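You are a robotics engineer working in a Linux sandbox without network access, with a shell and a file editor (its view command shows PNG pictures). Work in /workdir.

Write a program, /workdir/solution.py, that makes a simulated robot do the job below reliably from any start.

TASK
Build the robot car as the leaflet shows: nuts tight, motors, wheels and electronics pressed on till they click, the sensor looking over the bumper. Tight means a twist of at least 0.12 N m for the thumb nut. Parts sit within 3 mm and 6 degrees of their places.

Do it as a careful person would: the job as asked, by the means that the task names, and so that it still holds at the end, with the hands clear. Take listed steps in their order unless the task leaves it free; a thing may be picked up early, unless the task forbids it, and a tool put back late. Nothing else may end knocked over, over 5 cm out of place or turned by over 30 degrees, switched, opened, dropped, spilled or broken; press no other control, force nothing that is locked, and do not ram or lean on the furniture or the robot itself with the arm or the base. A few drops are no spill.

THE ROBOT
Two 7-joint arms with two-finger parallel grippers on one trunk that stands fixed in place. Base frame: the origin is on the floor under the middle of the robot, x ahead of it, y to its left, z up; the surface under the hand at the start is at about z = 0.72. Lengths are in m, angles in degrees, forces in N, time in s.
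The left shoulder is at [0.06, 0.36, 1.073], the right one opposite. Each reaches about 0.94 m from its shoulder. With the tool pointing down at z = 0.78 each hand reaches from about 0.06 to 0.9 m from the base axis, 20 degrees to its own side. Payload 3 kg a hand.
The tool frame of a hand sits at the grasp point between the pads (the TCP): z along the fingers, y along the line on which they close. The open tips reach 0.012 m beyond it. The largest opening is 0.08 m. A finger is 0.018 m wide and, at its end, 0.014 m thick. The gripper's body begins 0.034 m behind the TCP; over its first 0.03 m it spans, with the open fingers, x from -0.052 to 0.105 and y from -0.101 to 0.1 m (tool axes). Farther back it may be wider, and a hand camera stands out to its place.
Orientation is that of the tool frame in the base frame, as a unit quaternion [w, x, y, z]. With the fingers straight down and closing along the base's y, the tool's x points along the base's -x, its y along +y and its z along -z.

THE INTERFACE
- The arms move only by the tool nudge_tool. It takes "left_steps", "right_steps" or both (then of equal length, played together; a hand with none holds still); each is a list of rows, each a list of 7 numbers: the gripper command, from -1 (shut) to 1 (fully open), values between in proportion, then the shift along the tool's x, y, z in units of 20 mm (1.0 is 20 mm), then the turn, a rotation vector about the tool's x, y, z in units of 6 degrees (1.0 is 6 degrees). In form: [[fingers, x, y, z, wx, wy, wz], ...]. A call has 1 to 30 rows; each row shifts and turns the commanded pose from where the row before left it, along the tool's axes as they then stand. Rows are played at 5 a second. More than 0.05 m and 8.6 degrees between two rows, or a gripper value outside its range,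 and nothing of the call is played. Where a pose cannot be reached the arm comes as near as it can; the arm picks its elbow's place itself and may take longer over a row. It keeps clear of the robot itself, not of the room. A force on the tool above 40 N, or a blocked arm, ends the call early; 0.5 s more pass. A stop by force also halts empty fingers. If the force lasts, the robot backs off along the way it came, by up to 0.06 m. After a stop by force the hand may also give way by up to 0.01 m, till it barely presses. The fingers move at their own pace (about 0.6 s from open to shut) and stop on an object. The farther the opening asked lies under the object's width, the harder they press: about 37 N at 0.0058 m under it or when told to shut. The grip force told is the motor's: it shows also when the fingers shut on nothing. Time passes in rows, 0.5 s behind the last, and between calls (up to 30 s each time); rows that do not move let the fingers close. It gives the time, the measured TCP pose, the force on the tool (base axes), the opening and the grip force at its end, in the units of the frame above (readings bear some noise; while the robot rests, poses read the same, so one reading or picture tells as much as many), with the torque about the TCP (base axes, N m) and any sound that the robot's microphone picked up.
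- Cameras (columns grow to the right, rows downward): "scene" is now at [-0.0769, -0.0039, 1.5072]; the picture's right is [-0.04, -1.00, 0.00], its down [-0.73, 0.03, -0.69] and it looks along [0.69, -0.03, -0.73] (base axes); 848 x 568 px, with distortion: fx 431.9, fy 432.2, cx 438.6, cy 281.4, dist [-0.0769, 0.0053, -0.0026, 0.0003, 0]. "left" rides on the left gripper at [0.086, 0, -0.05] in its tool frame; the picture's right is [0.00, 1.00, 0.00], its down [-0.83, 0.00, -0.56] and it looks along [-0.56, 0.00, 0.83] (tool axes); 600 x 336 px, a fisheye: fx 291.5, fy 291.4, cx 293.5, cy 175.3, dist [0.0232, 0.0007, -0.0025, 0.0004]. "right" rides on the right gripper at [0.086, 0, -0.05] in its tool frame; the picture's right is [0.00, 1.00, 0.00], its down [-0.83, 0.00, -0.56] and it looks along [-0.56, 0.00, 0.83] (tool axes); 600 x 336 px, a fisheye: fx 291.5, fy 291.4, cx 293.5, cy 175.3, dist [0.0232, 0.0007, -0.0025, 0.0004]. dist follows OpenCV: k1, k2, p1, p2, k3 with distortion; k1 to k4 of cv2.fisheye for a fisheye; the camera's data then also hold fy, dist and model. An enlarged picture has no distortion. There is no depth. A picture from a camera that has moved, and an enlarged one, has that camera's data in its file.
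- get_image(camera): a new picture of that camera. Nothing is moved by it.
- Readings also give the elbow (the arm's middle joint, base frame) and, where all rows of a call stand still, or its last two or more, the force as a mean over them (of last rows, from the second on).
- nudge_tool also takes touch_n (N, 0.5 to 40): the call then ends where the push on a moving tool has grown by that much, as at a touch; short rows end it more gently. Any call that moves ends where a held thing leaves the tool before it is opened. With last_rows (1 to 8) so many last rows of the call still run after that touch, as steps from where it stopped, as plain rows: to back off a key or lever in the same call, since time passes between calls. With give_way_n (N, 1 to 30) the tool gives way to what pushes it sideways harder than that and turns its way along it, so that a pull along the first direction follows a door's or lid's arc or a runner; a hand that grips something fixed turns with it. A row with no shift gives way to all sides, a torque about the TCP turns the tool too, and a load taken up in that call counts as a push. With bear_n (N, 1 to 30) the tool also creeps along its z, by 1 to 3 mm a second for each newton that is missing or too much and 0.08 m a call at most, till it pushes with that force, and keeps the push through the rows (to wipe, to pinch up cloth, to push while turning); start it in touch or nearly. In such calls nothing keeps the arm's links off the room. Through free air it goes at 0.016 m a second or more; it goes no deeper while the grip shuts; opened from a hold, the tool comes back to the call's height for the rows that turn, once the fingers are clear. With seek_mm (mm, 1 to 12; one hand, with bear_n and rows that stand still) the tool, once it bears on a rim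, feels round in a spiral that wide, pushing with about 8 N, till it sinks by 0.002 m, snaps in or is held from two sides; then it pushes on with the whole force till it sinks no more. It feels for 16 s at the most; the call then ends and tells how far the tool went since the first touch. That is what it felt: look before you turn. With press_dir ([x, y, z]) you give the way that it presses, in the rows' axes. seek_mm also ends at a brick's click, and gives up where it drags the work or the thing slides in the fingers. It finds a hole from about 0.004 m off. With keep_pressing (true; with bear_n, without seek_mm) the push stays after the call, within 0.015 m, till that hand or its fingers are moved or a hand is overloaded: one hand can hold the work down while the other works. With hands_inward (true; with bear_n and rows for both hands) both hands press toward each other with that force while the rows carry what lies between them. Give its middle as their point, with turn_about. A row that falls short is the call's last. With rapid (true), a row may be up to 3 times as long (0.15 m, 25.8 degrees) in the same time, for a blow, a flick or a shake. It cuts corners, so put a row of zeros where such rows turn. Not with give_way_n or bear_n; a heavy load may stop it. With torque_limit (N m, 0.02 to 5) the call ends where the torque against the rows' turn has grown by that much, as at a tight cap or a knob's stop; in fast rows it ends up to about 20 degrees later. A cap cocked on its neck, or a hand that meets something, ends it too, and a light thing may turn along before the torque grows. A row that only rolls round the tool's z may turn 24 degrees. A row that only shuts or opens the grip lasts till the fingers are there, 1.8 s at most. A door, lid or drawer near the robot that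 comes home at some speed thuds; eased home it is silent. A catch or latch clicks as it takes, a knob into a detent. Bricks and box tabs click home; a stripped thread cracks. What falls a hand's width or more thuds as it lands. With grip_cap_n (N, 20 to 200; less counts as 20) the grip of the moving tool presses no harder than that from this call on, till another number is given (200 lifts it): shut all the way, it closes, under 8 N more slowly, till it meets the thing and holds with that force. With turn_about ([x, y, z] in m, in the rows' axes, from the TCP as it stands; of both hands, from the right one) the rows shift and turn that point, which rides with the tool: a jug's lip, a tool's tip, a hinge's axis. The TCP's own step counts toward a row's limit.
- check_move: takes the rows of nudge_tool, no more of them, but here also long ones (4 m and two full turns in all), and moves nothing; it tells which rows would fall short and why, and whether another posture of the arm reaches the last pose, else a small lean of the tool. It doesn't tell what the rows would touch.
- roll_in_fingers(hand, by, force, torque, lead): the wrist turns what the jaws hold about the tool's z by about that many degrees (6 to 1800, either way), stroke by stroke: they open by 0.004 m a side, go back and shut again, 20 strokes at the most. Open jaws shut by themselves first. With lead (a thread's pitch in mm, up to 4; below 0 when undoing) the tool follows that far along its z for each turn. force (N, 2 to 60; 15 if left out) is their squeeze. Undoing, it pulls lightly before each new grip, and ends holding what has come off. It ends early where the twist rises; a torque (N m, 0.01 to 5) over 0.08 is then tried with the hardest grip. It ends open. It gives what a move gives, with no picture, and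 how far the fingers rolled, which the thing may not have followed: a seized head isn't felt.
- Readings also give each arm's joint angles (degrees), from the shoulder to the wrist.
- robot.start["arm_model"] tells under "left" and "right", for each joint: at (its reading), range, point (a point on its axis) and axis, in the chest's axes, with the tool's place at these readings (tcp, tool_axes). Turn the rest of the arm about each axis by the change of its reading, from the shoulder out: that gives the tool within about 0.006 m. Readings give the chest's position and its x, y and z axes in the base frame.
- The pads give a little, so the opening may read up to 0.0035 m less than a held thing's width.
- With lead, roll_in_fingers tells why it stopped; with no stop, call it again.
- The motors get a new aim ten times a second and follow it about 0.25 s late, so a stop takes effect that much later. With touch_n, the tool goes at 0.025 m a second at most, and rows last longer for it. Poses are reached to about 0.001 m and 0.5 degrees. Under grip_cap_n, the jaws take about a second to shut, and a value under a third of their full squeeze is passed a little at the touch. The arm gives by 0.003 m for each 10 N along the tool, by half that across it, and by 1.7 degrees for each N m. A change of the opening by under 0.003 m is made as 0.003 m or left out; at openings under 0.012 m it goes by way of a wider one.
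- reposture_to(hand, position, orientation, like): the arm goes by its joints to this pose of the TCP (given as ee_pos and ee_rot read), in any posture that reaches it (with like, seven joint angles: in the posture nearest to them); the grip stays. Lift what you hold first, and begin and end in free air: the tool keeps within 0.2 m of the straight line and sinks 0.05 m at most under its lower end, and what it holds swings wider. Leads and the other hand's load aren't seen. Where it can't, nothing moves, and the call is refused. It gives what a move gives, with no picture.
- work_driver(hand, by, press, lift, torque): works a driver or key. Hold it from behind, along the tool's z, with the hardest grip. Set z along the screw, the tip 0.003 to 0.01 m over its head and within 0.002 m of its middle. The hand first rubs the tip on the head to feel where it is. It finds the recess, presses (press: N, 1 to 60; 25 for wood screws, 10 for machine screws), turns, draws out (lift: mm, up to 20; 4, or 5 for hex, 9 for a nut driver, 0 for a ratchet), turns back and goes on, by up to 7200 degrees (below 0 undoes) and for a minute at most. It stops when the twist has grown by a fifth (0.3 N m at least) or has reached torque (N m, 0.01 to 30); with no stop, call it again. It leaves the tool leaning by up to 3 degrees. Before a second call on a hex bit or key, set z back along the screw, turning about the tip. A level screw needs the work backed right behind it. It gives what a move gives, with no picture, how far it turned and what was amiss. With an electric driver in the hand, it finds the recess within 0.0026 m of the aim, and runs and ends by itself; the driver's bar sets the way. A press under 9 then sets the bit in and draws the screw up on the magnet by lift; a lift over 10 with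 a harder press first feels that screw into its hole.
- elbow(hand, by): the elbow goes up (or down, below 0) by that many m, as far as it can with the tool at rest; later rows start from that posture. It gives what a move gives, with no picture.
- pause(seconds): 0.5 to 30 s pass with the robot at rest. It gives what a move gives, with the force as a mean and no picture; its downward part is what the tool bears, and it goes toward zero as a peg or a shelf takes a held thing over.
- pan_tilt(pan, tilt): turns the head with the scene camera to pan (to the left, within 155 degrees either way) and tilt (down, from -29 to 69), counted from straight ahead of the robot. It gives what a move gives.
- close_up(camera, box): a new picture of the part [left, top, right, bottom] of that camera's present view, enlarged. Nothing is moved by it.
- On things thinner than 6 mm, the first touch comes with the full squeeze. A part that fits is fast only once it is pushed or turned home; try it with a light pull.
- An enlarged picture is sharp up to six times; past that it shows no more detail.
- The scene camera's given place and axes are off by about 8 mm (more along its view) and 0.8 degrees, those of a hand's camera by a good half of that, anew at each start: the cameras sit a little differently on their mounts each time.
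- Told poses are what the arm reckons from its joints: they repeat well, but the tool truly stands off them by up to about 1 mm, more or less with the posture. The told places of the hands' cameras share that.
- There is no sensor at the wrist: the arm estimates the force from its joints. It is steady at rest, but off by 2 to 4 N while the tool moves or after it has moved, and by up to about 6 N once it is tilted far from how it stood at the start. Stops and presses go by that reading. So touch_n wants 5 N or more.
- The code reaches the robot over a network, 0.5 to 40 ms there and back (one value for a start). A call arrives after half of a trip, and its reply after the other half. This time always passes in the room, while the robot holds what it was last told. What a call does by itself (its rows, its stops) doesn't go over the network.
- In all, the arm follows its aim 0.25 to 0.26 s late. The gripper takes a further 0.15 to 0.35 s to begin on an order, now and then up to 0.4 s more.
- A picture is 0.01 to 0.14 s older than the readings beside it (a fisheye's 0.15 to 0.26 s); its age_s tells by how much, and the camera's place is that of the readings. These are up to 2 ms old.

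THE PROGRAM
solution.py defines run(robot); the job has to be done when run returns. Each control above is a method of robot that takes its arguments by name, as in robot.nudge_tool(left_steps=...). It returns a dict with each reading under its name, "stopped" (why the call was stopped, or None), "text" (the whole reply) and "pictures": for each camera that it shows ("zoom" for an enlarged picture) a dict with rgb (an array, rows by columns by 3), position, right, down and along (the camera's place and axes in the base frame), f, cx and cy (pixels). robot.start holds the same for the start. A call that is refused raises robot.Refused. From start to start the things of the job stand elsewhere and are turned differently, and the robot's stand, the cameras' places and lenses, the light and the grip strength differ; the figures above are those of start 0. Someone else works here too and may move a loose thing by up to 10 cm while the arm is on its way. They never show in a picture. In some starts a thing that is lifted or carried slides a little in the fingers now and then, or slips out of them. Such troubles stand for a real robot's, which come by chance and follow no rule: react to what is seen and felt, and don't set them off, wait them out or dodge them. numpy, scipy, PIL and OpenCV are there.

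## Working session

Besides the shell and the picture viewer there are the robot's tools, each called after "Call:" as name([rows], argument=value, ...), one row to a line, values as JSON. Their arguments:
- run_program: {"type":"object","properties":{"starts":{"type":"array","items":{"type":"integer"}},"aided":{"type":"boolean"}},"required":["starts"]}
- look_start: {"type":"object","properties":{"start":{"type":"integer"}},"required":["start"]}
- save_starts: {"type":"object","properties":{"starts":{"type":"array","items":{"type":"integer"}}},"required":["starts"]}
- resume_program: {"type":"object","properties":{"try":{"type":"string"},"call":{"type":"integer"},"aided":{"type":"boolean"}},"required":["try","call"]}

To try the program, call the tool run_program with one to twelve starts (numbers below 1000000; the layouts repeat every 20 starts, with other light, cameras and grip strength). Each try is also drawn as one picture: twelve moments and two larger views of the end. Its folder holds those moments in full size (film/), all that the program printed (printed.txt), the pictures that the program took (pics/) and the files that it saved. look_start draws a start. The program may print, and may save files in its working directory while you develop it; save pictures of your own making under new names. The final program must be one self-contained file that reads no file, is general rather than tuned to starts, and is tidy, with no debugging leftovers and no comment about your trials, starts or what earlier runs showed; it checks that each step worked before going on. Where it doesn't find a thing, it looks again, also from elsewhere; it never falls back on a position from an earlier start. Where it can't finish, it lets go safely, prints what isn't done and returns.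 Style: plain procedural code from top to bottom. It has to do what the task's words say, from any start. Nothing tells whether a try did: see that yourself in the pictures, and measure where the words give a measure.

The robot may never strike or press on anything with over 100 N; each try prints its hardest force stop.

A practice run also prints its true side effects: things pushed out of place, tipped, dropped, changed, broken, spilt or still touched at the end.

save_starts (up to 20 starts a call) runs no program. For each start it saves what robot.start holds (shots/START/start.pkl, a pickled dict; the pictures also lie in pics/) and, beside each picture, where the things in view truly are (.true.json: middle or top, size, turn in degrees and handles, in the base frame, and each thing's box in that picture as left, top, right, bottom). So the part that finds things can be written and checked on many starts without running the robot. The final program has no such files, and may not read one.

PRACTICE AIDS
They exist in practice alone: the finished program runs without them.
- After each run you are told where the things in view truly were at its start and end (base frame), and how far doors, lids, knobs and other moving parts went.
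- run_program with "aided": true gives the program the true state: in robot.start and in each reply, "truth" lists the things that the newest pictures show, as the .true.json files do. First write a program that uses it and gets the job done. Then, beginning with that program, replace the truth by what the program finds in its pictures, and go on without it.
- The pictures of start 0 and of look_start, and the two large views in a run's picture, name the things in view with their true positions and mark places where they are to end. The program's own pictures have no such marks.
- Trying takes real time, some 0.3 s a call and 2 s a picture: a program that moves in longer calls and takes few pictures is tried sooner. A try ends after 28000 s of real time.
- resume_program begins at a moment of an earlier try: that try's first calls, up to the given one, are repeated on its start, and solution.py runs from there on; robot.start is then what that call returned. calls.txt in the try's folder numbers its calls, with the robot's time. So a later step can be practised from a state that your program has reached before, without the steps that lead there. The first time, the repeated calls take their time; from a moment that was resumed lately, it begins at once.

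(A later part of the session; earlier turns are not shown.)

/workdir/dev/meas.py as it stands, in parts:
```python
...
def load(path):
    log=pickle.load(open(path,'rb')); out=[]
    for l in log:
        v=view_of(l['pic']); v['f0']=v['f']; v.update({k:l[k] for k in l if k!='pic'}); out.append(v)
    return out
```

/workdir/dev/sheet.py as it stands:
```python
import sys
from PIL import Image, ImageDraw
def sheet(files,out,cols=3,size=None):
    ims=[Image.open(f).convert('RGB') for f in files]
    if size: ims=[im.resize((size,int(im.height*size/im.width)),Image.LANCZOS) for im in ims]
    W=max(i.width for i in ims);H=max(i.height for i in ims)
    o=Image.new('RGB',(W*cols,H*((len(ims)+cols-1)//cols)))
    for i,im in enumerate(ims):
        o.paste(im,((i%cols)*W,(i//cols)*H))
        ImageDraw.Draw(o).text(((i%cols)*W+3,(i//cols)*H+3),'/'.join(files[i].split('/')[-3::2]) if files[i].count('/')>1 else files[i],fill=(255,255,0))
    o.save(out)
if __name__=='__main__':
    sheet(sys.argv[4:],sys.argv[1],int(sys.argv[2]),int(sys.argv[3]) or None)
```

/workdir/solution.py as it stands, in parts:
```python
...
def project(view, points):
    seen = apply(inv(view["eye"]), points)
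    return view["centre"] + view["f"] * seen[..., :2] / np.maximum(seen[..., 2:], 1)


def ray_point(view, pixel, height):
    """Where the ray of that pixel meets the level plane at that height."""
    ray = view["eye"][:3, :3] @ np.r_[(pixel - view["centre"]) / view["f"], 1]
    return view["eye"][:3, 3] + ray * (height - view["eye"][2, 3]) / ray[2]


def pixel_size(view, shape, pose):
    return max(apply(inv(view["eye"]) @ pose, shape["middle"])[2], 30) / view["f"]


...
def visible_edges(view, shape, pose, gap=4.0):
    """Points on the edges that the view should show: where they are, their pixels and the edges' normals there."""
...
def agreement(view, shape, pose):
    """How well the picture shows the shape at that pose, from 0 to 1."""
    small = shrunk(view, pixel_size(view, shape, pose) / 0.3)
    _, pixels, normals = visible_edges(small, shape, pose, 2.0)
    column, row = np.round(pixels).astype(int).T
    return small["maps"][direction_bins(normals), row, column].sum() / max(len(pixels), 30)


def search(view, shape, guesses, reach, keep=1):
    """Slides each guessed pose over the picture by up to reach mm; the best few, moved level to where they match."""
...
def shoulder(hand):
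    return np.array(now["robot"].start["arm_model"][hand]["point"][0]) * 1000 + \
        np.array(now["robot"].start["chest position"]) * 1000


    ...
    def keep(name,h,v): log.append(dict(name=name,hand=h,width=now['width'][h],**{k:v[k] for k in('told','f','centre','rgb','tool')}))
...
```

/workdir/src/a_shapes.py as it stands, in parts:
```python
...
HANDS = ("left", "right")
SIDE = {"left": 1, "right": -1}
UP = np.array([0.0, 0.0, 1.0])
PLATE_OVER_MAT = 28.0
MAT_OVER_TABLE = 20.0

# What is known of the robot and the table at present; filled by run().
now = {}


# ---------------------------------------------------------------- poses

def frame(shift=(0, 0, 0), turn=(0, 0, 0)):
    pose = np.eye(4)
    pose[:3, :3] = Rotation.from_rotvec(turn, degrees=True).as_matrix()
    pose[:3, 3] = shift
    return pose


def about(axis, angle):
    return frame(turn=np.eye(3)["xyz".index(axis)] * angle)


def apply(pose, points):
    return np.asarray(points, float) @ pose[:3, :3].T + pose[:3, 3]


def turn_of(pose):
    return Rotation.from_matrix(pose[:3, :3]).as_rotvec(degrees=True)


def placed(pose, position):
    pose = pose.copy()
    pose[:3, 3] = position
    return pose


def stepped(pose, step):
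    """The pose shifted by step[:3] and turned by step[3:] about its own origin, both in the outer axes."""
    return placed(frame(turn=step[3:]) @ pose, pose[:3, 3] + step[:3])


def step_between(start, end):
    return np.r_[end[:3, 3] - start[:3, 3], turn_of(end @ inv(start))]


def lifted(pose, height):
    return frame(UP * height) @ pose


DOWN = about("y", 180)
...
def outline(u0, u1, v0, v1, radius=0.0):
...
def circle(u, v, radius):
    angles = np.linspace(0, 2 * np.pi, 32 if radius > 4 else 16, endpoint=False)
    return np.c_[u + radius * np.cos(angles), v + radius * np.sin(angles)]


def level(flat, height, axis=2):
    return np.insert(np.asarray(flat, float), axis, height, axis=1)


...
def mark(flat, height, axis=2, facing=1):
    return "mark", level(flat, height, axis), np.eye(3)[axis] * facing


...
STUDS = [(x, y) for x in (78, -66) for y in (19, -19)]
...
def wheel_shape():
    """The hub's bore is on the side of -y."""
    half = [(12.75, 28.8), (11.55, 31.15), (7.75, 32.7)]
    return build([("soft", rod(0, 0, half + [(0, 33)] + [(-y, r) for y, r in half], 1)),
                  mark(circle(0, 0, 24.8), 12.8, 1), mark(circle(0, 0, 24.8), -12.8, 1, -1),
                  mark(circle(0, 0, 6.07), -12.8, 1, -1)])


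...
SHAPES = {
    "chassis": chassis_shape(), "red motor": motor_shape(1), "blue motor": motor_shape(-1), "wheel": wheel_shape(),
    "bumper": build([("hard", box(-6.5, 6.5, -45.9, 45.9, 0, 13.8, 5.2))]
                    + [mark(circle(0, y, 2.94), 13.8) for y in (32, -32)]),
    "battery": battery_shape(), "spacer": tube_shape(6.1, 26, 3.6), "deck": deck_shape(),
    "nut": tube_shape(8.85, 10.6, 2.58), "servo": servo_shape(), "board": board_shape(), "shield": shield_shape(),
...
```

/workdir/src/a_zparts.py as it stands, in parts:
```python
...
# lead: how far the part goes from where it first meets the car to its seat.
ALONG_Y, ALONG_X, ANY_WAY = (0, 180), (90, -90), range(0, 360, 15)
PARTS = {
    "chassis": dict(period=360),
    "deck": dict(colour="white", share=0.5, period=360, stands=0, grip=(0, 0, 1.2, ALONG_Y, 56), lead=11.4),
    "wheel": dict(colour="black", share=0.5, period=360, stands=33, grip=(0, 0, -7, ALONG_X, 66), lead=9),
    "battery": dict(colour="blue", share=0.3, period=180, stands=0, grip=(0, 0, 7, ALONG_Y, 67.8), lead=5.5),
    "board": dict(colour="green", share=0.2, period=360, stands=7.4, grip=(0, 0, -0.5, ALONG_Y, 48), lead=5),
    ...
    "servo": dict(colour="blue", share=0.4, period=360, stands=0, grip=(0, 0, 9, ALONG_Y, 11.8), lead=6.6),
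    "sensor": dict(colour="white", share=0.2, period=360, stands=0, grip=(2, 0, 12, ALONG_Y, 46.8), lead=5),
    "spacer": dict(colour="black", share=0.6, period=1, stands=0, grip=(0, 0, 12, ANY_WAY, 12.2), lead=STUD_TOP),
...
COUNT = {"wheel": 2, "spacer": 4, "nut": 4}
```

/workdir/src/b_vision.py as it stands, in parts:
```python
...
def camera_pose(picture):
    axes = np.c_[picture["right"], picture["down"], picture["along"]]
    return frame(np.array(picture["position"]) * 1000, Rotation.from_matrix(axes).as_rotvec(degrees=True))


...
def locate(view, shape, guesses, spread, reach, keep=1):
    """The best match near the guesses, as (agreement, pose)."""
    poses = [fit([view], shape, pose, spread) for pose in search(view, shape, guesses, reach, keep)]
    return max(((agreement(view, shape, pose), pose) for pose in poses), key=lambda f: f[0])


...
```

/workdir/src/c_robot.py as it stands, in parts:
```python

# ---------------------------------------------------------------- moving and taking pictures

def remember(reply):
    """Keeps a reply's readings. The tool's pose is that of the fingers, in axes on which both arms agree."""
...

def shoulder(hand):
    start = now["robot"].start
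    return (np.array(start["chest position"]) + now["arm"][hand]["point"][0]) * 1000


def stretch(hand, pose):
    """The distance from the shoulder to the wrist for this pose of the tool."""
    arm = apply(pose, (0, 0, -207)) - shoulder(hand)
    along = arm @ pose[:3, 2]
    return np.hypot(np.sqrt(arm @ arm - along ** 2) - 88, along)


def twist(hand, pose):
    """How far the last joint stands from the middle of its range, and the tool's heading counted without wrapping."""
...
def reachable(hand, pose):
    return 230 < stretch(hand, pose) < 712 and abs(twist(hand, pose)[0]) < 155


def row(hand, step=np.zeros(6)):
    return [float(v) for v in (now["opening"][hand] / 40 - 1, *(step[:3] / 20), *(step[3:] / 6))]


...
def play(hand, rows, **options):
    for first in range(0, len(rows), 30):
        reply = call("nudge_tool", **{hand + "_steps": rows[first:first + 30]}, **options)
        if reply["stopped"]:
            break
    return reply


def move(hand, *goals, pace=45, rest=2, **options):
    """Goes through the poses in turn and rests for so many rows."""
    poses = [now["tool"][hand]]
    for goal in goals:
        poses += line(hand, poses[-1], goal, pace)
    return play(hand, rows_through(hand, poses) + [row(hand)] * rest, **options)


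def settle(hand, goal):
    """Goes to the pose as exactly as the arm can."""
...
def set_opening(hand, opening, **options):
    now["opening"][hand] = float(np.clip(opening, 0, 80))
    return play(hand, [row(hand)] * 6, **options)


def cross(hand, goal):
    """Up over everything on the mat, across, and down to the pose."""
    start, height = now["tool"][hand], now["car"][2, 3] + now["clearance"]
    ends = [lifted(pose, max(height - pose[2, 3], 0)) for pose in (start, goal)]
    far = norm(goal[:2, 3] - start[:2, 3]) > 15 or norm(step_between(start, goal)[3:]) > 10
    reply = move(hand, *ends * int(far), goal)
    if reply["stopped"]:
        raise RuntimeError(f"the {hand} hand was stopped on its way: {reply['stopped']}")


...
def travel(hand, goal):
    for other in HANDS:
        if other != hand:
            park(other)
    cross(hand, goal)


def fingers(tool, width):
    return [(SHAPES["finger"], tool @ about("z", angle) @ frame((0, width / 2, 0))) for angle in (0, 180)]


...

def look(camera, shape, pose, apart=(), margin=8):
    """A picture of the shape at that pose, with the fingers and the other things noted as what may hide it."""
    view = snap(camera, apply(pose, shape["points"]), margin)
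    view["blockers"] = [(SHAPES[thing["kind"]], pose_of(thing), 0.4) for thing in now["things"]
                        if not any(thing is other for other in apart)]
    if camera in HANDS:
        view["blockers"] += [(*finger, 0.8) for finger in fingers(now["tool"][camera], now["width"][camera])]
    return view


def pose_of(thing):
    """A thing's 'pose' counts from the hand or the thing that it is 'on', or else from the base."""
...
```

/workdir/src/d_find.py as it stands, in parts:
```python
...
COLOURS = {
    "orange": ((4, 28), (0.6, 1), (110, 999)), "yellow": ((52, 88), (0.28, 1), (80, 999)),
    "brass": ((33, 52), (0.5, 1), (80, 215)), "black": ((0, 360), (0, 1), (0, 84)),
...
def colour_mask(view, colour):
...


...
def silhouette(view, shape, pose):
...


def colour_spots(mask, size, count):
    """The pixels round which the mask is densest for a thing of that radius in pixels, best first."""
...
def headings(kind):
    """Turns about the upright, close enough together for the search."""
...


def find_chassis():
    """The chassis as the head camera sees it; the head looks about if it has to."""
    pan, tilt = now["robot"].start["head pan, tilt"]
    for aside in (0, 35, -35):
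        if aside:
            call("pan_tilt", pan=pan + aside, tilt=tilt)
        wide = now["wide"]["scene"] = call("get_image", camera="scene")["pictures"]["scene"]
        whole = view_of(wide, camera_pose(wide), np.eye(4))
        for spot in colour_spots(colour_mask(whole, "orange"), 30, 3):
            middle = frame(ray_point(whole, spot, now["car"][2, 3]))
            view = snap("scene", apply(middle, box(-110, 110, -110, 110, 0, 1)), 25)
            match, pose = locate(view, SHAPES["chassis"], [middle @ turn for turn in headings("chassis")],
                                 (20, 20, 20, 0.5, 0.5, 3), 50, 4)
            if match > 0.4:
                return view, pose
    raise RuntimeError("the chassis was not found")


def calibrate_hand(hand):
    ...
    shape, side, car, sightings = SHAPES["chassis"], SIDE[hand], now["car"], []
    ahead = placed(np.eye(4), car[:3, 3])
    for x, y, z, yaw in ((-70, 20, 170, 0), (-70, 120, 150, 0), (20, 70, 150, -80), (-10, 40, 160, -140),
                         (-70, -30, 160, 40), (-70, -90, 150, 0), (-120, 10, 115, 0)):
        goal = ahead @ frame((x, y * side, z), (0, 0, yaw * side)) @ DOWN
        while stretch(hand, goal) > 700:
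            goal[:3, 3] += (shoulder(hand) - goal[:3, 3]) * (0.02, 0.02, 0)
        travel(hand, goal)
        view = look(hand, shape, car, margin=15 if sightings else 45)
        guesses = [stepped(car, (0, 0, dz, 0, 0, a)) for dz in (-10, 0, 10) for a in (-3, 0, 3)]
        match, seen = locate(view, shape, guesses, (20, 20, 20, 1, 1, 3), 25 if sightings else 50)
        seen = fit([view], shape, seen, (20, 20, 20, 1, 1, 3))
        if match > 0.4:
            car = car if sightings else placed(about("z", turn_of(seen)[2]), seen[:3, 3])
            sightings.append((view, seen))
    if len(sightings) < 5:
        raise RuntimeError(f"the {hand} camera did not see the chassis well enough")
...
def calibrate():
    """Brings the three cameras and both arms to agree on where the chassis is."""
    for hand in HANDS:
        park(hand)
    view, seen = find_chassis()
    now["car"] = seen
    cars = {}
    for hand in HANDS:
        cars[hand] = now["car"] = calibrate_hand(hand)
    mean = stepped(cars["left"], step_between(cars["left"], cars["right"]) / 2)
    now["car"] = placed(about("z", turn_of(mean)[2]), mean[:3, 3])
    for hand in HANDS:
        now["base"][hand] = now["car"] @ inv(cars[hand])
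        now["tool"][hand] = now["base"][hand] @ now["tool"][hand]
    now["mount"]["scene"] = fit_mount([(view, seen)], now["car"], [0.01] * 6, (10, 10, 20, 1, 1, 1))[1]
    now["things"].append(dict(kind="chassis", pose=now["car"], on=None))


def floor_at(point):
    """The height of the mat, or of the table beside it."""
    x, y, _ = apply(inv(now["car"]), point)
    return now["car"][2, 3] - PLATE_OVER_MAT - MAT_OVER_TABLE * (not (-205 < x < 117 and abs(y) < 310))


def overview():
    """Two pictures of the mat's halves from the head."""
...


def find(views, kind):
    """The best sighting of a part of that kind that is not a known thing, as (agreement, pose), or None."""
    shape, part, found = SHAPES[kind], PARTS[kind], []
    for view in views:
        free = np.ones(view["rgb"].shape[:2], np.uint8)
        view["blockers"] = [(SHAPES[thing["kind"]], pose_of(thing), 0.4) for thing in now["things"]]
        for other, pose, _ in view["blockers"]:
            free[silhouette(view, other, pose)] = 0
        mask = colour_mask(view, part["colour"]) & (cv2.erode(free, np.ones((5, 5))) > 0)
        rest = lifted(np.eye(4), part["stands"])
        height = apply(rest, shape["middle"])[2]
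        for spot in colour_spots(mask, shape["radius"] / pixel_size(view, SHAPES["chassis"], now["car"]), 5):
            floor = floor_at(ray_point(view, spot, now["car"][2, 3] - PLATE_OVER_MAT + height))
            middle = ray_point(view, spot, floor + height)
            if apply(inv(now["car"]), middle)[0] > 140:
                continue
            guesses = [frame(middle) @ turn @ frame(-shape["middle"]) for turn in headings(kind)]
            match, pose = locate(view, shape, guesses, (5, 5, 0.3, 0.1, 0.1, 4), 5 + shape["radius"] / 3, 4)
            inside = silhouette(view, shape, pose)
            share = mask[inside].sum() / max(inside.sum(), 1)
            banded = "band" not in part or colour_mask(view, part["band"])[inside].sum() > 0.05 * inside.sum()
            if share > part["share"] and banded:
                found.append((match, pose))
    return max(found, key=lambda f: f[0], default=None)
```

View /tmp/a.png

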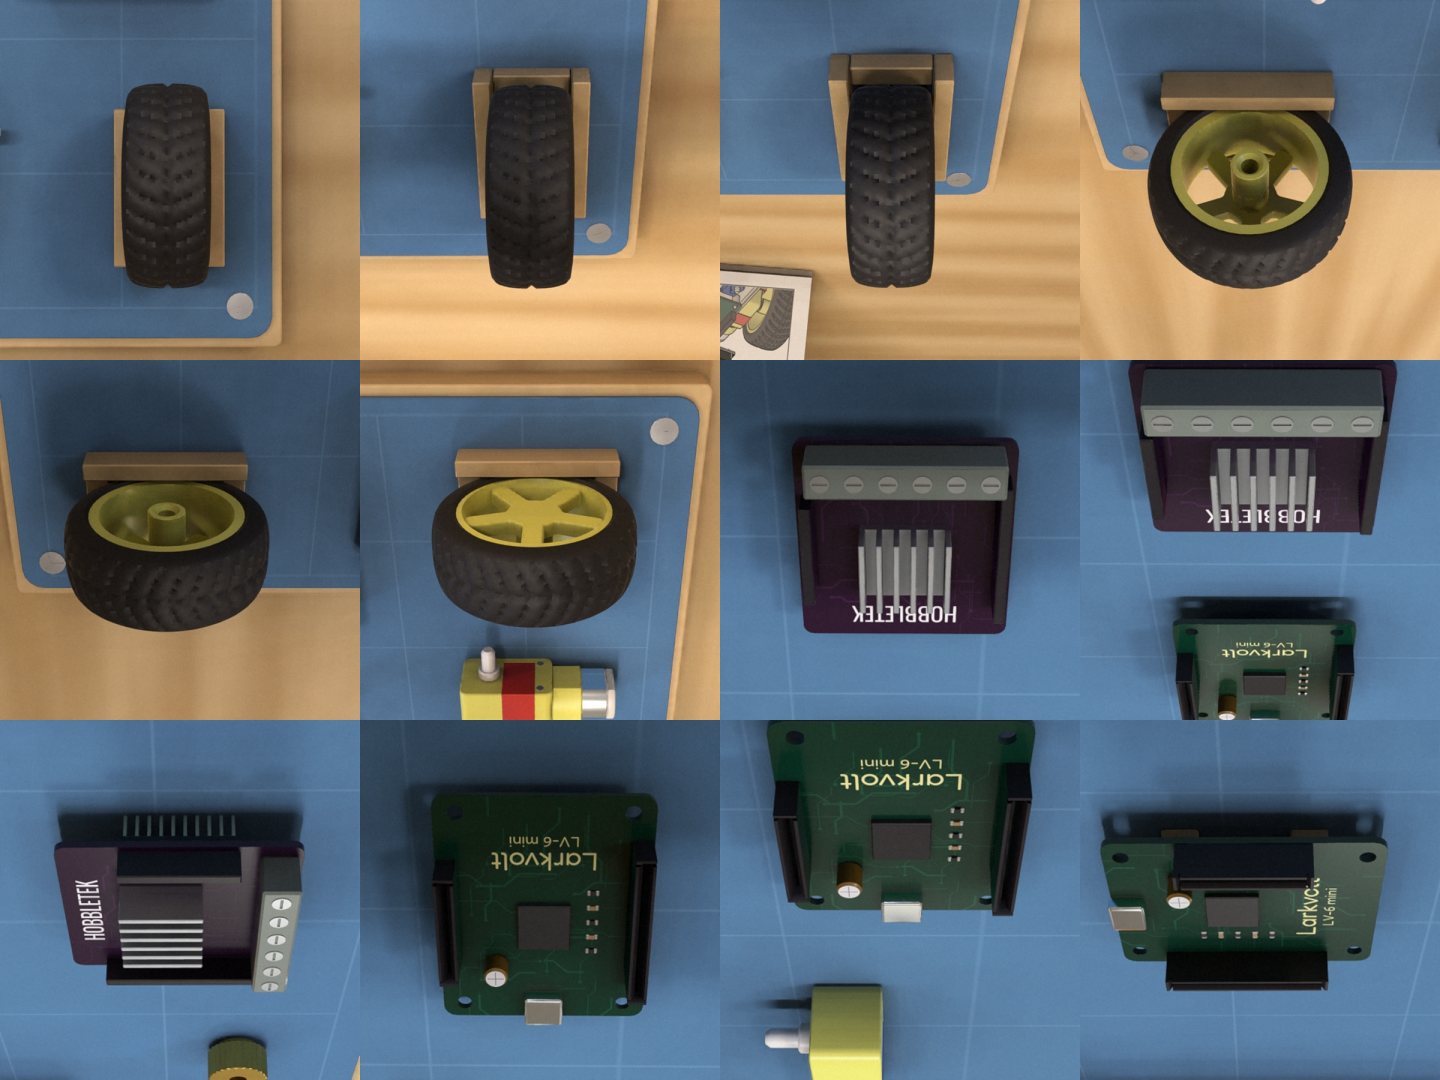

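```bash
cd /workdir; python - <<'E'
import re
p='src/d_find.py'; s=open(p).read()
s=s.replace('''            match, pose = locate(view, SHAPES["chassis"], [middle @ turn for turn in headings("chassis")],
                                 (20, 20, 20, 0.5, 0.5, 3), 50, 4)
            if match > 0.4:
''','''            shape, spread = SHAPES["chassis"], (20, 20, 20, 0.5, 0.5, 3)
            pose = search(view, shape, [middle @ turn for turn in headings("chassis")], 50)[0]
            guesses = [stepped(pose @ about("z", end), (0, 0, dz, 0, 0, a))
                       for end in (0, 180) for dz in (-24, -12, 0, 12, 24) for a in (-2, 0, 2)]
            pose = fit([view], shape, locate(view, shape, guesses, spread, 35, 4)[1], spread)
            if agreement(view, shape, pose) > 0.4:
''')
i=s.index('def find(views, kind):')
s=s[:i]+'''def faced(kind, pose):
    """Of the poses in which the part looks the same, the one that is turned most like the car. A wheel stands with
    its hub toward the car."""
    period = PARTS[kind]["period"]
    local = inv(now["car"]) @ pose
    heading = turn_of(local)[2] + 180 * (kind == "wheel" and local[1, 3] < 0)
    return pose @ about("z", -period * np.round(heading / period))


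def find(views, kind, margin):
    """The best sighting of a part of that kind that is not a known thing and lies within margin of the mat, as
    (agreement, pose), or None."""
    shape, part, found = SHAPES[kind], PARTS[kind], []
    height = part["stands"] + shape["middle"][2]
    for view in views:
        free = np.zeros(view["rgb"].shape[:2], np.uint8)
        region = level(outline(MAT[0] - margin, MAT[1] + 10, MAT[2] - margin, MAT[3] + margin), height - PLATE_OVER_MAT)
        cv2.fillConvexPoly(free, project(view, apply(now["car"], region)).astype(np.int32), 1)
        view["blockers"] = [(SHAPES[thing["kind"]], pose_of(thing), 0.4) for thing in now["things"]]
        for other, pose, _ in view["blockers"]:
            free[silhouette(view, other, pose)] = 0
        mask = colour_mask(view, part["colour"]) & (cv2.erode(free, np.ones((5, 5))) > 0)
        for spot in colour_spots(mask, shape["radius"] / pixel_size(view, SHAPES["chassis"], now["car"]), 6):
            floor = floor_at(ray_point(view, spot, now["car"][2, 3] - PLATE_OVER_MAT + height))
            middle = ray_point(view, spot, floor + height)
            guesses = [frame(middle) @ turn @ frame(-shape["middle"]) for turn in headings(kind)]
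            match, pose = locate(view, shape, guesses, (5, 5, 0.3, 0.1, 0.1, 4), 5 + shape["radius"] / 3, 4)
            inside = silhouette(view, shape, pose)
            share = mask[inside].sum() / max(inside.sum(), 1)
            banded = "band" not in part or colour_mask(view, part["band"])[inside].sum() > 0.05 * inside.sum()
            if match > 0.25 and share > part["share"] and banded:
                found.append((match, faced(kind, pose)))
    return max(found, key=lambda f: f[0], default=None)


def find_parts():
    """Finds anew, from the head, all parts that are not on the car."""
    views = overview()
    now["things"] = [thing for thing in now["things"] if thing.get("fast")]
    for margin in (10, 120):
        for kind in list(PARTS)[1:]:
            while sum(thing["kind"] == kind for thing in now["things"]) < COUNT.get(kind, 1):
                found = find(views, kind, margin)
                if found is None:
                    break
                now["things"].append(dict(kind=kind, pose=found[1], on=None))
'''
s=s.replace('(not (-205 < x < 117 and abs(y) < 310))','(not (MAT[0] < x < MAT[1] and MAT[2] < y < MAT[3]))')
s=s.replace('dict(kind="chassis", pose=now["car"], on=None)','dict(kind="chassis", pose=now["car"], on=None, fast=True)')
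s=s.replace('"yellow": ((52, 88), (0.28, 1), (80, 999))','"yellow": ((52, 105), (0.22, 1), (80, 999))')
open(p,'w').write(s)
p='src/a_shapes.py'; s=open(p).read()
s=s.replace('PLATE_OVER_MAT = 28.0','MAT = (-205, 117, -310, 310)  # its edges in the chassis\' x and y\nPLATE_OVER_MAT = 28.0')
s=s.replace('''                  mark(circle(0, 0, 24.8), 12.8, 1), mark(circle(0, 0, 24.8), -12.8, 1, -1),
                  mark(circle(0, 0, 6.07), -12.8, 1, -1)])''','''                  mark(circle(0, 0, 24.8), 12.8, 1), mark(circle(0, 0, 24.8), -12.8, 1, -1)])''')
open(p,'w').write(s)
p='src/a_zparts.py'; s=open(p).read()
s=s.replace('"wheel": dict(colour="black", share=0.5, period=360','"wheel": dict(colour="black", share=0.5, period=180')
s=s.replace('"sensor": dict(colour="white", share=0.2','"sensor": dict(colour="white", share=0.1')
s=s.replace('range(0, 360, 15)','range(0, 360, 30)')
s+='''
# The leaflet's steps: the part, what it goes on, and its seat there.
STEPS = [
    ("red motor", "chassis", frame((47.75, 38, 0))), ("blue motor", "chassis", frame((47.75, -38, 0))),
    ("wheel", "red motor", frame((-19.5, 26.5, 11.1))), ("wheel", "blue motor", frame((-19.5, -26.5, 11.1), UP * 180)),
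    ("bumper", "chassis", frame((-88, 0, 0))), ("battery", "chassis", frame((-31.85, 0, 0))),
    *[("spacer", "chassis", frame((x, y, 0))) for x, y in STUDS], ("deck", "chassis", frame((6, 0, 26))),
    *[("nut", "chassis", frame((x, y, 29.4))) for x, y in STUDS],
    ("servo", "deck", frame((-35.5, 0, 3.4))), ("board", "deck", frame((26, 0, 12.25))),
    ("shield", "board", frame((0, 0, 1.8))), ("sensor", "servo", frame((-5.5, 0, 26))),
]
'''
open(p,'w').write(s)
p='src/c_robot.py'; s=open(p).read()
s=s.replace('''def shoulder(hand):
    start = now["robot"].start
    return (np.array(start["chest position"]) + now["arm"][hand]["point"][0]) * 1000


''','')
s=s.replace('shoulder(hand)','now["shoulder"][hand]')
s=s.replace('now["car"][2, 3] + now["clearance"]','now["car"][2, 3] + CLEARANCE')
s=s.replace('raise RuntimeError','raise Trouble')
open(p,'w').write(s)
p='src/d_find.py'; s=open(p).read()
s=s.replace('shoulder(hand)','now["shoulder"][hand]').replace('raise RuntimeError','raise Trouble').replace('pan, tilt = now["robot"].start["head pan, tilt"]','pan, tilt = now["head"]')
open(p,'w').write(s)
p='src/a_shapes.py'; s=open(p).read()
s=s.replace('MAT_OVER_TABLE = 20.0\n','MAT_OVER_TABLE = 20.0\nCLEARANCE = 110.0  # the height over the chassis at which the hands travel\n')
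s=s.replace('now = {}\n','now = {}\n\n\nclass Trouble(Exception):\n    """A step did not go as it should."""\n')
open(p,'w').write(s)
E
cat > src/e_plan.py <<'E'


# ---------------------------------------------------------------- choosing a grip

def gap(shape, pose, other, where):
    """Roughly how far apart two shapes are, up to 8 mm; below 0 where they overlap."""
    least = 8.0
    if norm(apply(pose, shape["middle"]) - apply(where, other["middle"])) < shape["radius"] + other["radius"] + least:
        for first, second, relative in ((shape, other, inv(where) @ pose), (other, shape, inv(pose) @ where)):
            points = apply(relative, first["points"])
            for planes, corners in zip(second["solids"], second["corners"]):
                near = points[((points > corners.min(0) - least) & (points < corners.max(0) + least)).all(1)]
                least = (near @ planes[:, :3].T + planes[:, 3]).max(1).min(initial=least)
    return least


def room(tool, width, apart=()):
    """The least gap between the hand and the mat, the leaflet behind it and the things."""
    gaps = []
    for shape, pose in fingers(tool, width) + [(SHAPES["palm"], tool)]:
        x, _, z = apply(inv(now["car"]) @ pose, shape["points"]).T
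        over_table = z + PLATE_OVER_MAT + MAT_OVER_TABLE
        gaps += [z.min() + PLATE_OVER_MAT, (MAT[1] + 23 + 0.4 * over_table - x).min()]
        gaps += [gap(shape, pose, SHAPES[thing["kind"]], pose_of(thing)) for thing in now["things"]
                 if not any(thing is other for other in apart)]
    return min(gaps)


def grip_pose(kind, facing, tilt):
    """The tool's pose in the part's axes. It leans about the line on which the fingers close."""
    x, y, tip = PARTS[kind]["grip"][:3]
    height = tip + 12 * np.cos(np.radians(tilt)) + 8.75 * abs(np.sin(np.radians(tilt)))
    return frame((x, y, height), UP * facing) @ DOWN @ about("y", tilt)


def strain(hand, tool):
    if not reachable(hand, tool):
        return np.inf
    across = (now["shoulder"][hand][1] - tool[1, 3]) * SIDE[hand]
    return 0.25 * max(stretch(hand, tool) - 660, 0) + 0.03 * abs(twist(hand, tool)[0]) + 0.01 * across


def plan(thing, seat):
    """The hand, its grip in the part's axes and the seat (turned at will for a round part) that are easiest to
    reach and leave room for the fingers at both ends."""
    kind, pose = thing["kind"], pose_of(thing)
    facings, width = PARTS[kind]["grip"][3:]
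    options = []
    for hand, tilt in itertools.product(HANDS, (0, 10, -10, 20, -20, 30, -30)):
        grips = {facing: grip_pose(kind, facing, tilt) for facing in facings}
        ends = [{facing: strain(hand, where @ grip) for facing, grip in grips.items()} for where in (pose, seat)]
        options += [(ends[0][here] + ends[1][there] + abs(tilt), hand, tilt, here, there)
                    for here in facings for there in (facings if PARTS[kind]["period"] == 1 else [here])]
    rooms = {}
    for cost, hand, tilt, here, there in sorted(options):
        if cost == np.inf:
            break
        for key, where, spare in (((0, here, tilt), pose, 10), ((1, there, tilt), seat, 5)):
            if key not in rooms:
                rooms[key] = room(where @ grip_pose(kind, *key[1:]), width + spare, [thing])
        if min(rooms[0, here, tilt], rooms[1, there, tilt]) > 0.8:
            return hand, grip_pose(kind, here, tilt), seat @ about("z", there - here)
    raise Trouble(f"no hand can bring the {kind} to its place")
E
cat > src/f_handle.py <<'E'


# ---------------------------------------------------------------- measuring with a hand's camera

def measure(hand, thing, grip, within=200):
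    """Looks at the thing from two places over the tool's pose 'grip' (in the thing's axes) and gives its pose. Only
    what lies within that distance of the tool is pictured."""
    shape, pose = SHAPES[thing["kind"]], pose_of(thing)
    spread = (5, 5, 1.5, 0.3, 0.3, 0.01 if PARTS[thing["kind"]]["period"] == 1 else 4)
    focus = shape["points"][norm(shape["points"][:, :2] - grip[:2, 3], axis=1) < within]
    places = [pose @ grip @ frame((x, y, -100)) for x, y in ((-45, 0), (0, 60), (0, -60), (0, 0))]
    places = [lifted(place, max(now["car"][2, 3] + CLEARANCE - place[2, 3], 0)) for place in places]
    travel(hand, next((place for place in places if reachable(hand, place)), lifted(pose @ grip, 100)))
    first = look(hand, apply(pose, focus), [thing], 15)
    match, seen = locate(first, shape, [stepped(pose, (0, 0, 0, 0, 0, a)) for a in (-4, 0, 4)], spread,
                         4 if thing.get("fast") else 12, 2)
    if match < 0.25:
        raise Trouble(f"the {thing['kind']} is not where it was")
    cross(hand, lifted(seen @ grip, 42))
    second = look(hand, apply(seen, focus), [thing])
    seen = fit([first, second], shape, placed(seen, np.r_[seen[:2, 3], pose[2, 3]]), spread, start=seen)
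    seen = fit([first, second], shape, placed(seen, np.r_[seen[:2, 3], pose[2, 3]]), spread, 1, seen)
    if agreement(second, shape, seen) < 0.25:
        raise Trouble(f"the {thing['kind']} is not where it was")
    return seen


def measure_held(hand, thing):
    """Corrects where the thing sits in the fingers."""
    shape, pose = SHAPES[thing["kind"]], pose_of(thing)
    view = look(hand, apply(pose, shape["points"]), [thing])
    view["eye"] = inv(now["tool"][hand]) @ view["eye"]
    view["blockers"] = [(*finger, 0.8) for finger in fingers(np.eye(4), now["width"][hand])]
    thing["pose"] = fit([view], shape, thing["pose"], (1, 1, 0.3, 0.7, 1, 0.7))
    return agreement(view, shape, thing["pose"])


# ---------------------------------------------------------------- taking a part and putting it on

def take(hand, thing, grip):
    width = PARTS[thing["kind"]]["grip"][4]
    now["opening"][hand] = min(width + 10, 80)
    thing["pose"] = measure(hand, thing, grip)
    goal = thing["pose"] @ grip
    if move(hand, goal, pace=10, touch_n=9)["stopped"] or not settle(hand, goal):
        raise Trouble(f"the fingers met something beside the {thing['kind']}")
    set_opening(hand, width - 8)
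    if abs(now["width"][hand] - width + 1) > 3:
        raise Trouble(f"the fingers did not close on the {thing['kind']}")
    held = inv(now["tool"][hand]) @ thing["pose"]
    thing.update(on=hand, pose=held)
    move(hand, lifted(now["tool"][hand], 25), pace=10, rest=0)
    move(hand, lifted(now["tool"][hand], 50))
    measure_held(hand, thing)


def way_in(kind, seat):
    return -seat[:3, 1 if kind == "wheel" else 2]


def short_of(hand, thing, seat):
    """How far the held thing still has to go to its seat."""
    return (seat[:3, 3] - pose_of(thing)[:3, 3]) @ way_in(thing["kind"], seat)


def press(hand, way, force, rows=8, **options):
    direction = [float(v) for v in now["tool"][hand][:3, :3].T @ way]
    return play(hand, [row(hand)] * rows, bear_n=force, press_dir=direction, **options)


def insert(hand, thing, seat):
    kind = thing["kind"]
    way, lead = way_in(kind, seat), PARTS[kind]["lead"]
    ready = frame(-way * (lead + 3)) @ seat
    cross(hand, lifted(ready, 12) @ inv(thing["pose"]))
    measure_held(hand, thing)
    move(hand, ready @ inv(thing["pose"]), pace=6)
    settle(hand, ready @ inv(thing["pose"]))
    move(hand, frame(way * (lead + 5)) @ now["tool"][hand], pace=2, touch_n=8)
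    if kind not in ("spacer", "deck", "nut"):
        press(hand, way, 15)
        press(hand, way, 28)


def let_go(hand, thing, host, seat):
    set_opening(hand, PARTS[thing["kind"]]["grip"][4] + 5)
    thing.update(on=host, pose=seat, fast=True)
    move(hand, lifted(now["tool"][hand], 42), pace=10)


def mount(kind, host_kind, seat):
    host = next(thing for thing in now["things"] if thing["kind"] == host_kind)
    loose = [thing for thing in now["things"] if thing["kind"] == kind and not thing.get("fast")]
    if not loose:
        raise Trouble(f"no {kind} was found")
    thing = min(loose, key=lambda thing: norm((pose_of(thing) - pose_of(host) @ seat)[:3, 3]))
    hand, grip, goal = plan(thing, pose_of(host) @ seat)
    seat = inv(pose_of(host)) @ goal
    goal = measure(hand, host, seat @ grip, 70) @ seat
    take(hand, thing, grip)
    insert(hand, thing, goal)
    let_go(hand, thing, host, seat)
    measure(hand, thing, grip)
E
cat > src/g_run.py <<'E'


# ---------------------------------------------------------------- the job

def begin(robot):
    start, cameras = robot.start, HANDS + ("scene",)
    now.update(robot=robot, tool={}, width={}, force={}, opening={hand: 80.0 for hand in HANDS}, things=[],
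               base={camera: np.eye(4) for camera in cameras}, mount={camera: np.eye(4) for camera in cameras},
               tips={hand: np.eye(4) for hand in HANDS}, wide=dict(start["pictures"]), head=start["head pan, tilt"],
               car=frame((600, 0, 720 + MAT_OVER_TABLE + PLATE_OVER_MAT)))
    remember(start)
    now["lens"] = {hand: inv(now["tool"][hand]) @ camera_pose(now["wide"][hand]) for hand in HANDS}
    now["shoulder"] = {hand: 1000 * np.add(start["chest position"], start["arm_model"][hand]["point"][0])
                       for hand in HANDS}


def run(robot):
    begin(robot)
    calibrate()
    find_parts()
    for step in STEPS:
        mount(*step)
E
python - <<'E'
p='/workdir/src/c_robot.py'; s=open(p).read()
s=s.replace('''def look(camera, shape, pose, apart=(), margin=8):
    """A picture of the shape at that pose, with the fingers and the other things noted as what may hide it."""
    view = snap(camera, apply(pose, shape["points"]), margin)''','''def look(camera, points, apart=(), margin=8):
    """A picture of those points, with the fingers and the other things noted as what may hide them."""
    view = snap(camera, points, margin)''')
open(p,'w').write(s)
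p='/workdir/src/d_find.py'; s=open(p).read()
s=s.replace('look(hand, shape, car, margin','look(hand, apply(car, shape["points"]), margin')
open(p,'w').write(s)
import pickle
S=pickle.load(open('/workdir/shots/8/start.pkl','rb')); print({k:(v if k!='point' else v[:2]) for k,v in S['arm_model']['left'].items() if k in('point',)}); print([(k,v) for k,v in S['pictures']['left'].items() if k!='rgb']); print([(k,v) for k,v in S['pictures']['scene'].items() if k!='rgb'])
E
cat > dev/z_dev.py <<'E'


# ======================================================== development hooks (not in the final program)
import os, pickle, time, traceback
np.set_printoptions(precision=2, suppress=True, linewidth=220)
DEV = dict(calls=0, views=[], step='cal', n=0)
def v6(M): return np.r_[M[:3, 3], turn_of(M)]
def name_of(shape): return next((k for k, s in SHAPES.items() if s is shape), 'pads')
def call(control, **a):
    r = remember(getattr(now['robot'], control)(**a)); DEV['calls'] += 1; DEV['last'] = r
    opts = {k: v for k, v in a.items() if not k.endswith('_steps') and k not in ('press_dir', 'camera', 'box', 'hand')}
    extra = [l for l in r['text'].split('\n') if not l.startswith(('t:', 'left_', 'right_', 'chest', 'head pan', 'left joints', 'right joints')) and l.strip()] if control not in ('close_up', 'get_image') else []
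    h = a.get('hand') or next((k[:-6] for k in a if k.endswith('_steps')), None)
    if h and (extra or r['stopped'] or (opts and VERBOSE) or VERBOSE > 1):
        held = next((t for t in now['things'] if t['on'] == h), None) if 'things' in now else None
        rel = step_between(DEV['goal'], pose_of(held)) if held is not None and 'goal' in DEV else v6(inv(now['car']) @ now['tool'][h])[:3]
        print(f"   #{DEV['calls']} {control[:5]} {opts} {rel} F{now['force'][h].round(1)} M{r[h + '_moment']} w{now['width'][h]:.1f} g{r[h + '_grasp_force']}", ' | '.join(extra)[:CUT], flush=True)
    return r
_snap = snap
def snap(camera, points, margin=8):
    v = _snap(camera, points, margin); v['tag'] = f"{DEV['calls']:04d}_{camera[0]}"; v['camera'] = camera; v['fits'] = {}
    if camera in HANDS: v['tool'] = now['tool'][camera].copy(); v['width'] = now['width'][camera]
    DEV['views'].append(v); return v
_fit = fit
def fit(views, shape, *a, **k):
    p = _fit(views, shape, *a, **k)
    for v in views: v.get('fits', {})[name_of(shape)] = (shape, p, v['eye'].copy())
    return p
def flush():
    os.makedirs('ov', exist_ok=True); keep = []
    for v in DEV['views']:
        im = (255 * (v['rgb'] / 255.) ** (1 / 1.2)).astype(np.uint8)
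        items = [(s, p) for s, p, e in v['fits'].values()]
        if v['camera'] == 'scene' and len(items) > 1: items = [(SHAPES[t['kind']], pose_of(t)) for t in now['things']]; v['blockers'] = []
        for s, p in items:
            for x, y in visible_edges(v, s, p, 5)[1]: cv2.circle(im, (int(x * 8), int(y * 8)), 6, (0, 255, 0), -1, cv2.LINE_AA, 3)
        cv2.imwrite(f"ov/{v['tag']}_{DEV['step']}.jpg", im[..., ::-1], [1, 92])
        keep.append({**{k: v.get(k) for k in ('tag', 'camera', 'told', 'eye', 'f', 'centre', 'rgb', 'tool', 'width')}, 'fits': {k: f[1] for k, f in v['fits'].items()}, 'blockers': [(name_of(s), p, g) for s, p, g in v['blockers']]})
    if KEEP and keep: pickle.dump(keep, open(f"ov/views_{DEV['step']}_{keep[0]['tag'][:4]}.pkl", 'wb'))
    DEV['views'] = []
def checkpoint(tag):
    flush(); pickle.dump(dict(now={k: v for k, v in now.items() if k != 'robot'}, calls=DEV['calls']), open(f'state_{tag}.pkl', 'wb'))
    print(f"== state {tag} at call {DEV['calls']} t={DEV.get('last', {}).get('t')}", flush=True)
def traced(name, after):
    f = globals()[name]
    def g(*a, **k):
        r = f(*a, **k); after(r, *a, **k); return r
    globals()[name] = g
def agr(n): return [round(float(agreement(v, *list(v['fits'].values())[-1][:2])), 2) for v in DEV['views'][-n:] if v['fits']]
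traced('plan', lambda r, t, s: print('  plan', t['kind'], r[0], 'grip', v6(r[1] @ DOWN), 'seat yaw %.0f' % turn_of(r[2])[2], 'stretch %.0f %.0f' % (stretch(r[0], pose_of(t) @ r[1]), stretch(r[0], r[2] @ r[1]))))
_measure = measure
def measure(hand, thing, *a, **k):
    before = pose_of(thing)
    try: r = _measure(hand, thing, *a, **k)
    except Trouble: print('  measure FAILED', thing['kind'], agr(2)); raise
    print('  measure', thing['kind'], step_between(before, r), agr(2)); return r
_measure_held = measure_held
def measure_held(hand, thing, *a, **k):
    before = thing['pose']; r = _measure_held(hand, thing, *a, **k)
    print('  held', thing['kind'], step_between(before, thing['pose']), agr(1), 'w%.1f' % now['width'][hand]); return r
_insert = insert
def insert(hand, thing, seat, *a, **k):
    DEV['goal'] = seat
    try: return _insert(hand, thing, seat, *a, **k)
    finally: DEV.pop('goal')
traced('calibrate', lambda r: print('  car', v6(now['car']), *[f"\n  {c} mount {v6(now['mount'][c])} base {step_between(now['car'], now['base'][c] @ now['car'])} tips {now['tips'].get(c, np.eye(4))[:3, 3]}" for c in now['mount']]))
traced('find_parts', lambda r: print('  parts', '; '.join(f"{t['kind']} {v6(inv(now['car']) @ pose_of(t))[[0, 1, 5]].round().astype(int)}" for t in now['things'] if not t.get('fast'))))
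def restore(robot, path):
    S = pickle.load(open(path, 'rb')); now.update(S['now'], robot=robot); DEV['calls'] = S['calls']; remember(robot.start)
def run(robot):
    try:
        if RESUME: restore(robot, RESUME)
        else:
            begin(robot); calibrate(); find_parts()
        for k in range(FIRST, LAST):
            checkpoint(k); DEV['step'] = k; mount(*STEPS[k])
        checkpoint(LAST)
        if EXTRA: EXTRA()
    except Exception: traceback.print_exc(file=__import__('sys').stdout)
    flush()
RESUME, FIRST, LAST, VERBOSE, KEEP, EXTRA, CUT = None, 0, 19, 1, True, None, 400
E
cat > dev/mk.sh <<'E'
#!/bin/bash
# usage: mk.sh 'python statements appended'
cd /workdir; cat src/[a-y]_*.py dev/z_dev.py > solution.py; echo "$1" >> solution.py; python -c "exec(open('solution.py').read())"
E
chmod +x dev/mk.sh; dev/mk.sh 'LAST=2; VERBOSE=1'
```

```text
{'point': [[0.06, 0.36, 0.0], [0.06, 0.36, 0.0]]}
[('position', array([0.3786, 0.2534, 1.1007])), ('right', array([-1.1e-03,  1.0e+00, -4.0e-04])), ('down', array([0.8272, 0.0011, 0.562 ])), ('along', array([ 5.620e-01,  2.000e-04, -8.272e-01])), ('f', 291.5), ('cx', 293.5), ('cy', 175.3), ('fy', 291.4), ('dist', array([ 0.0232,  0.0007, -0.0025,  0.0004])), ('model', 'fisheye'), ('age_s', 0.207)]
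[('position', array([-8.3200e-02, -7.0000e-04,  1.4982e+00])), ('right', array([-0.0089, -1.    ,  0.    ])), ('down', array([-0.7952,  0.0071, -0.6063])), ('along', array([ 0.6063, -0.0054, -0.7952])), ('f', 481.3), ('cx', 438.6), ('cy', 281.4), ('fy', 481.8), ('dist', array([-0.0769,  0.0053, -0.0026,  0.0003,  0.    ])), ('model', 'radial'), ('age_s', 0.032)]
```

Call:
run_program(starts=[8])

```text
start 8: the program ran to its end; ended at 69 s after 40 calls; force stops 0; side effects: none; picture: runs/010_start8/film.png
truly, at the start (base frame, m): battery pack middle [0.522, 0.195, 0.749], turned -90.0 degrees; bumper bar middle [0.377, 0.165, 0.747], turned -90.0 degrees; upper deck middle [0.445, -0.328, 0.749], turned -90.0 degrees; deck spacer middle [0.522, 0.115, 0.753], turned -90.0 degrees; deck spacer middle [0.492, 0.07, 0.753], turned -90.0 degrees; deck spacer middle [0.462, 0.115, 0.753], turned -90.0 degrees; deck spacer middle [0.432, 0.07, 0.753], turned -90.0 degrees; red banded motor middle [0.612, 0.125, 0.751], turned -90.0 degrees; car wheel middle [0.611, 0.208, 0.773], turned -180.0 degrees; blue banded motor middle [0.612, -0.245, 0.751], turned -90.0 degrees; car wheel middle [0.611, -0.328, 0.773], turned 0.0 degrees; thumb nut middle [0.385, 0.018, 0.745], turned -90.0 degrees; thumb nut middle [0.385, -0.034, 0.745], turned -90.0 degrees; thumb nut middle [0.385, -0.086, 0.745], turned -90.0 degrees; thumb nut middle [0.385, -0.138, 0.745], turned -90.0 degrees; control board middle [0.502, -0.23, 0.752], turned -90.0 degrees
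truly, at the end (base frame, m): battery pack middle [0.522, 0.195, 0.749], turned -90.0 degrees; bumper bar middle [0.377, 0.165, 0.747], turned -90.0 degrees; upper deck middle [0.445, -0.328, 0.749], turned -90.0 degrees; deck spacer middle [0.522, 0.115, 0.753], turned -90.0 degrees; deck spacer middle [0.492, 0.07, 0.753], turned -90.0 degrees; deck spacer middle [0.462, 0.115, 0.753], turned -90.0 degrees; deck spacer middle [0.432, 0.07, 0.753], turned -90.0 degrees; red banded motor middle [0.612, 0.125, 0.751], turned -90.0 degrees; car wheel middle [0.611, 0.208, 0.773], turned -180.0 degrees; blue banded motor middle [0.612, -0.245, 0.751], turned -90.0 degrees; car wheel middle [0.611, -0.328, 0.773], turned 0.0 degrees; thumb nut middle [0.385, 0.018, 0.745], turned -90.0 degrees; thumb nut middle [0.385, -0.034, 0.745], turned -90.0 degrees; thumb nut middle [0.385, -0.086, 0.745], turned -90.0 degrees; thumb nut middle [0.385, -0.138, 0.745], turned -90.0 degrees; control board middle [0.502, -0.23, 0.752], turned -90.0 degrees
  car [531.24 -59.84 772.42   0.     0.     0.15] 
  left mount [ 3.44 -0.3  -9.74 -0.03  0.16 -0.09] base [-0.21  0.58  4.41  0.01 -0.08 -0.02] tips [-0.2  -1.14 -0.32] 
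  right mount [-0.33  4.52 -9.3   0.17  0.04 -0.23] base [ 0.21 -0.58 -4.41 -0.07 -0.07  0.02] tips [0. 0. 0.] 
  scene mount [ 1.68 -7.81  8.96  0.42  0.07  0.09] base [0. 0. 0. 0. 0. 0.] tips [0. 0. 0.]
  parts deck [ -86 -268    0]; wheel [ 80 268   0]; wheel [  80 -268 -180]; battery [ -9 255   0]; board [ -29 -170    0]; shield [-129 -170    0]; bumper [-154  225    0]; red motor [ 81 185   0]; blue motor [  81 -185    0]; servo [-82 285   1]; sensor [-87 232  90]; spacer [-39 130   0]; spacer [ -9 175   0]; spacer [-69 175   0]; spacer [-99 130   0]; nut [-146  -26    0]; nut [-146   78    0]; nut [-146   26    0]; nut [-146  -78    0]
== state 0 at call 40 t=None
Traceback (most recent call last):
  File "solution.py", line 1075, in run
    checkpoint(k); DEV['step'] = k; mount(*STEPS[k])
                                    ~~~~~^^^^^^^^^^^
  File "solution.py", line 971, in mount
    hand, grip, goal = plan(thing, pose_of(host) @ seat)
                       ~~~~^^^^^^^^^^^^^^^^^^^^^^^^^^^^^
  File "solution.py", line 1046, in g
    r = f(*a, **k); after(r, *a, **k); return r
  File "solution.py", line 874, in plan
    raise Trouble(f"no hand can bring the {kind} to its place")
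<run_path>.Trouble: no hand can bring the red motor to its place
```

```bash
cd /workdir; ls runs/010_start8/ov; python dev/sheet.py /tmp/a.png 4 380 $(ls runs/010_start8/ov/*_r_cal.jpg)
```

```text
0004_s_cal.jpg
0006_l_cal.jpg
0008_l_cal.jpg
0010_l_cal.jpg
0012_l_cal.jpg
0014_l_cal.jpg
0016_l_cal.jpg
0018_l_cal.jpg
0020_l_cal.jpg
0023_r_cal.jpg
0025_r_cal.jpg
0027_r_cal.jpg
0029_r_cal.jpg
0031_r_cal.jpg
0033_r_cal.jpg
0035_r_cal.jpg
0037_r_cal.jpg
0039_s_cal.jpg
0040_s_cal.jpg
views_cal_0004.pkl
```

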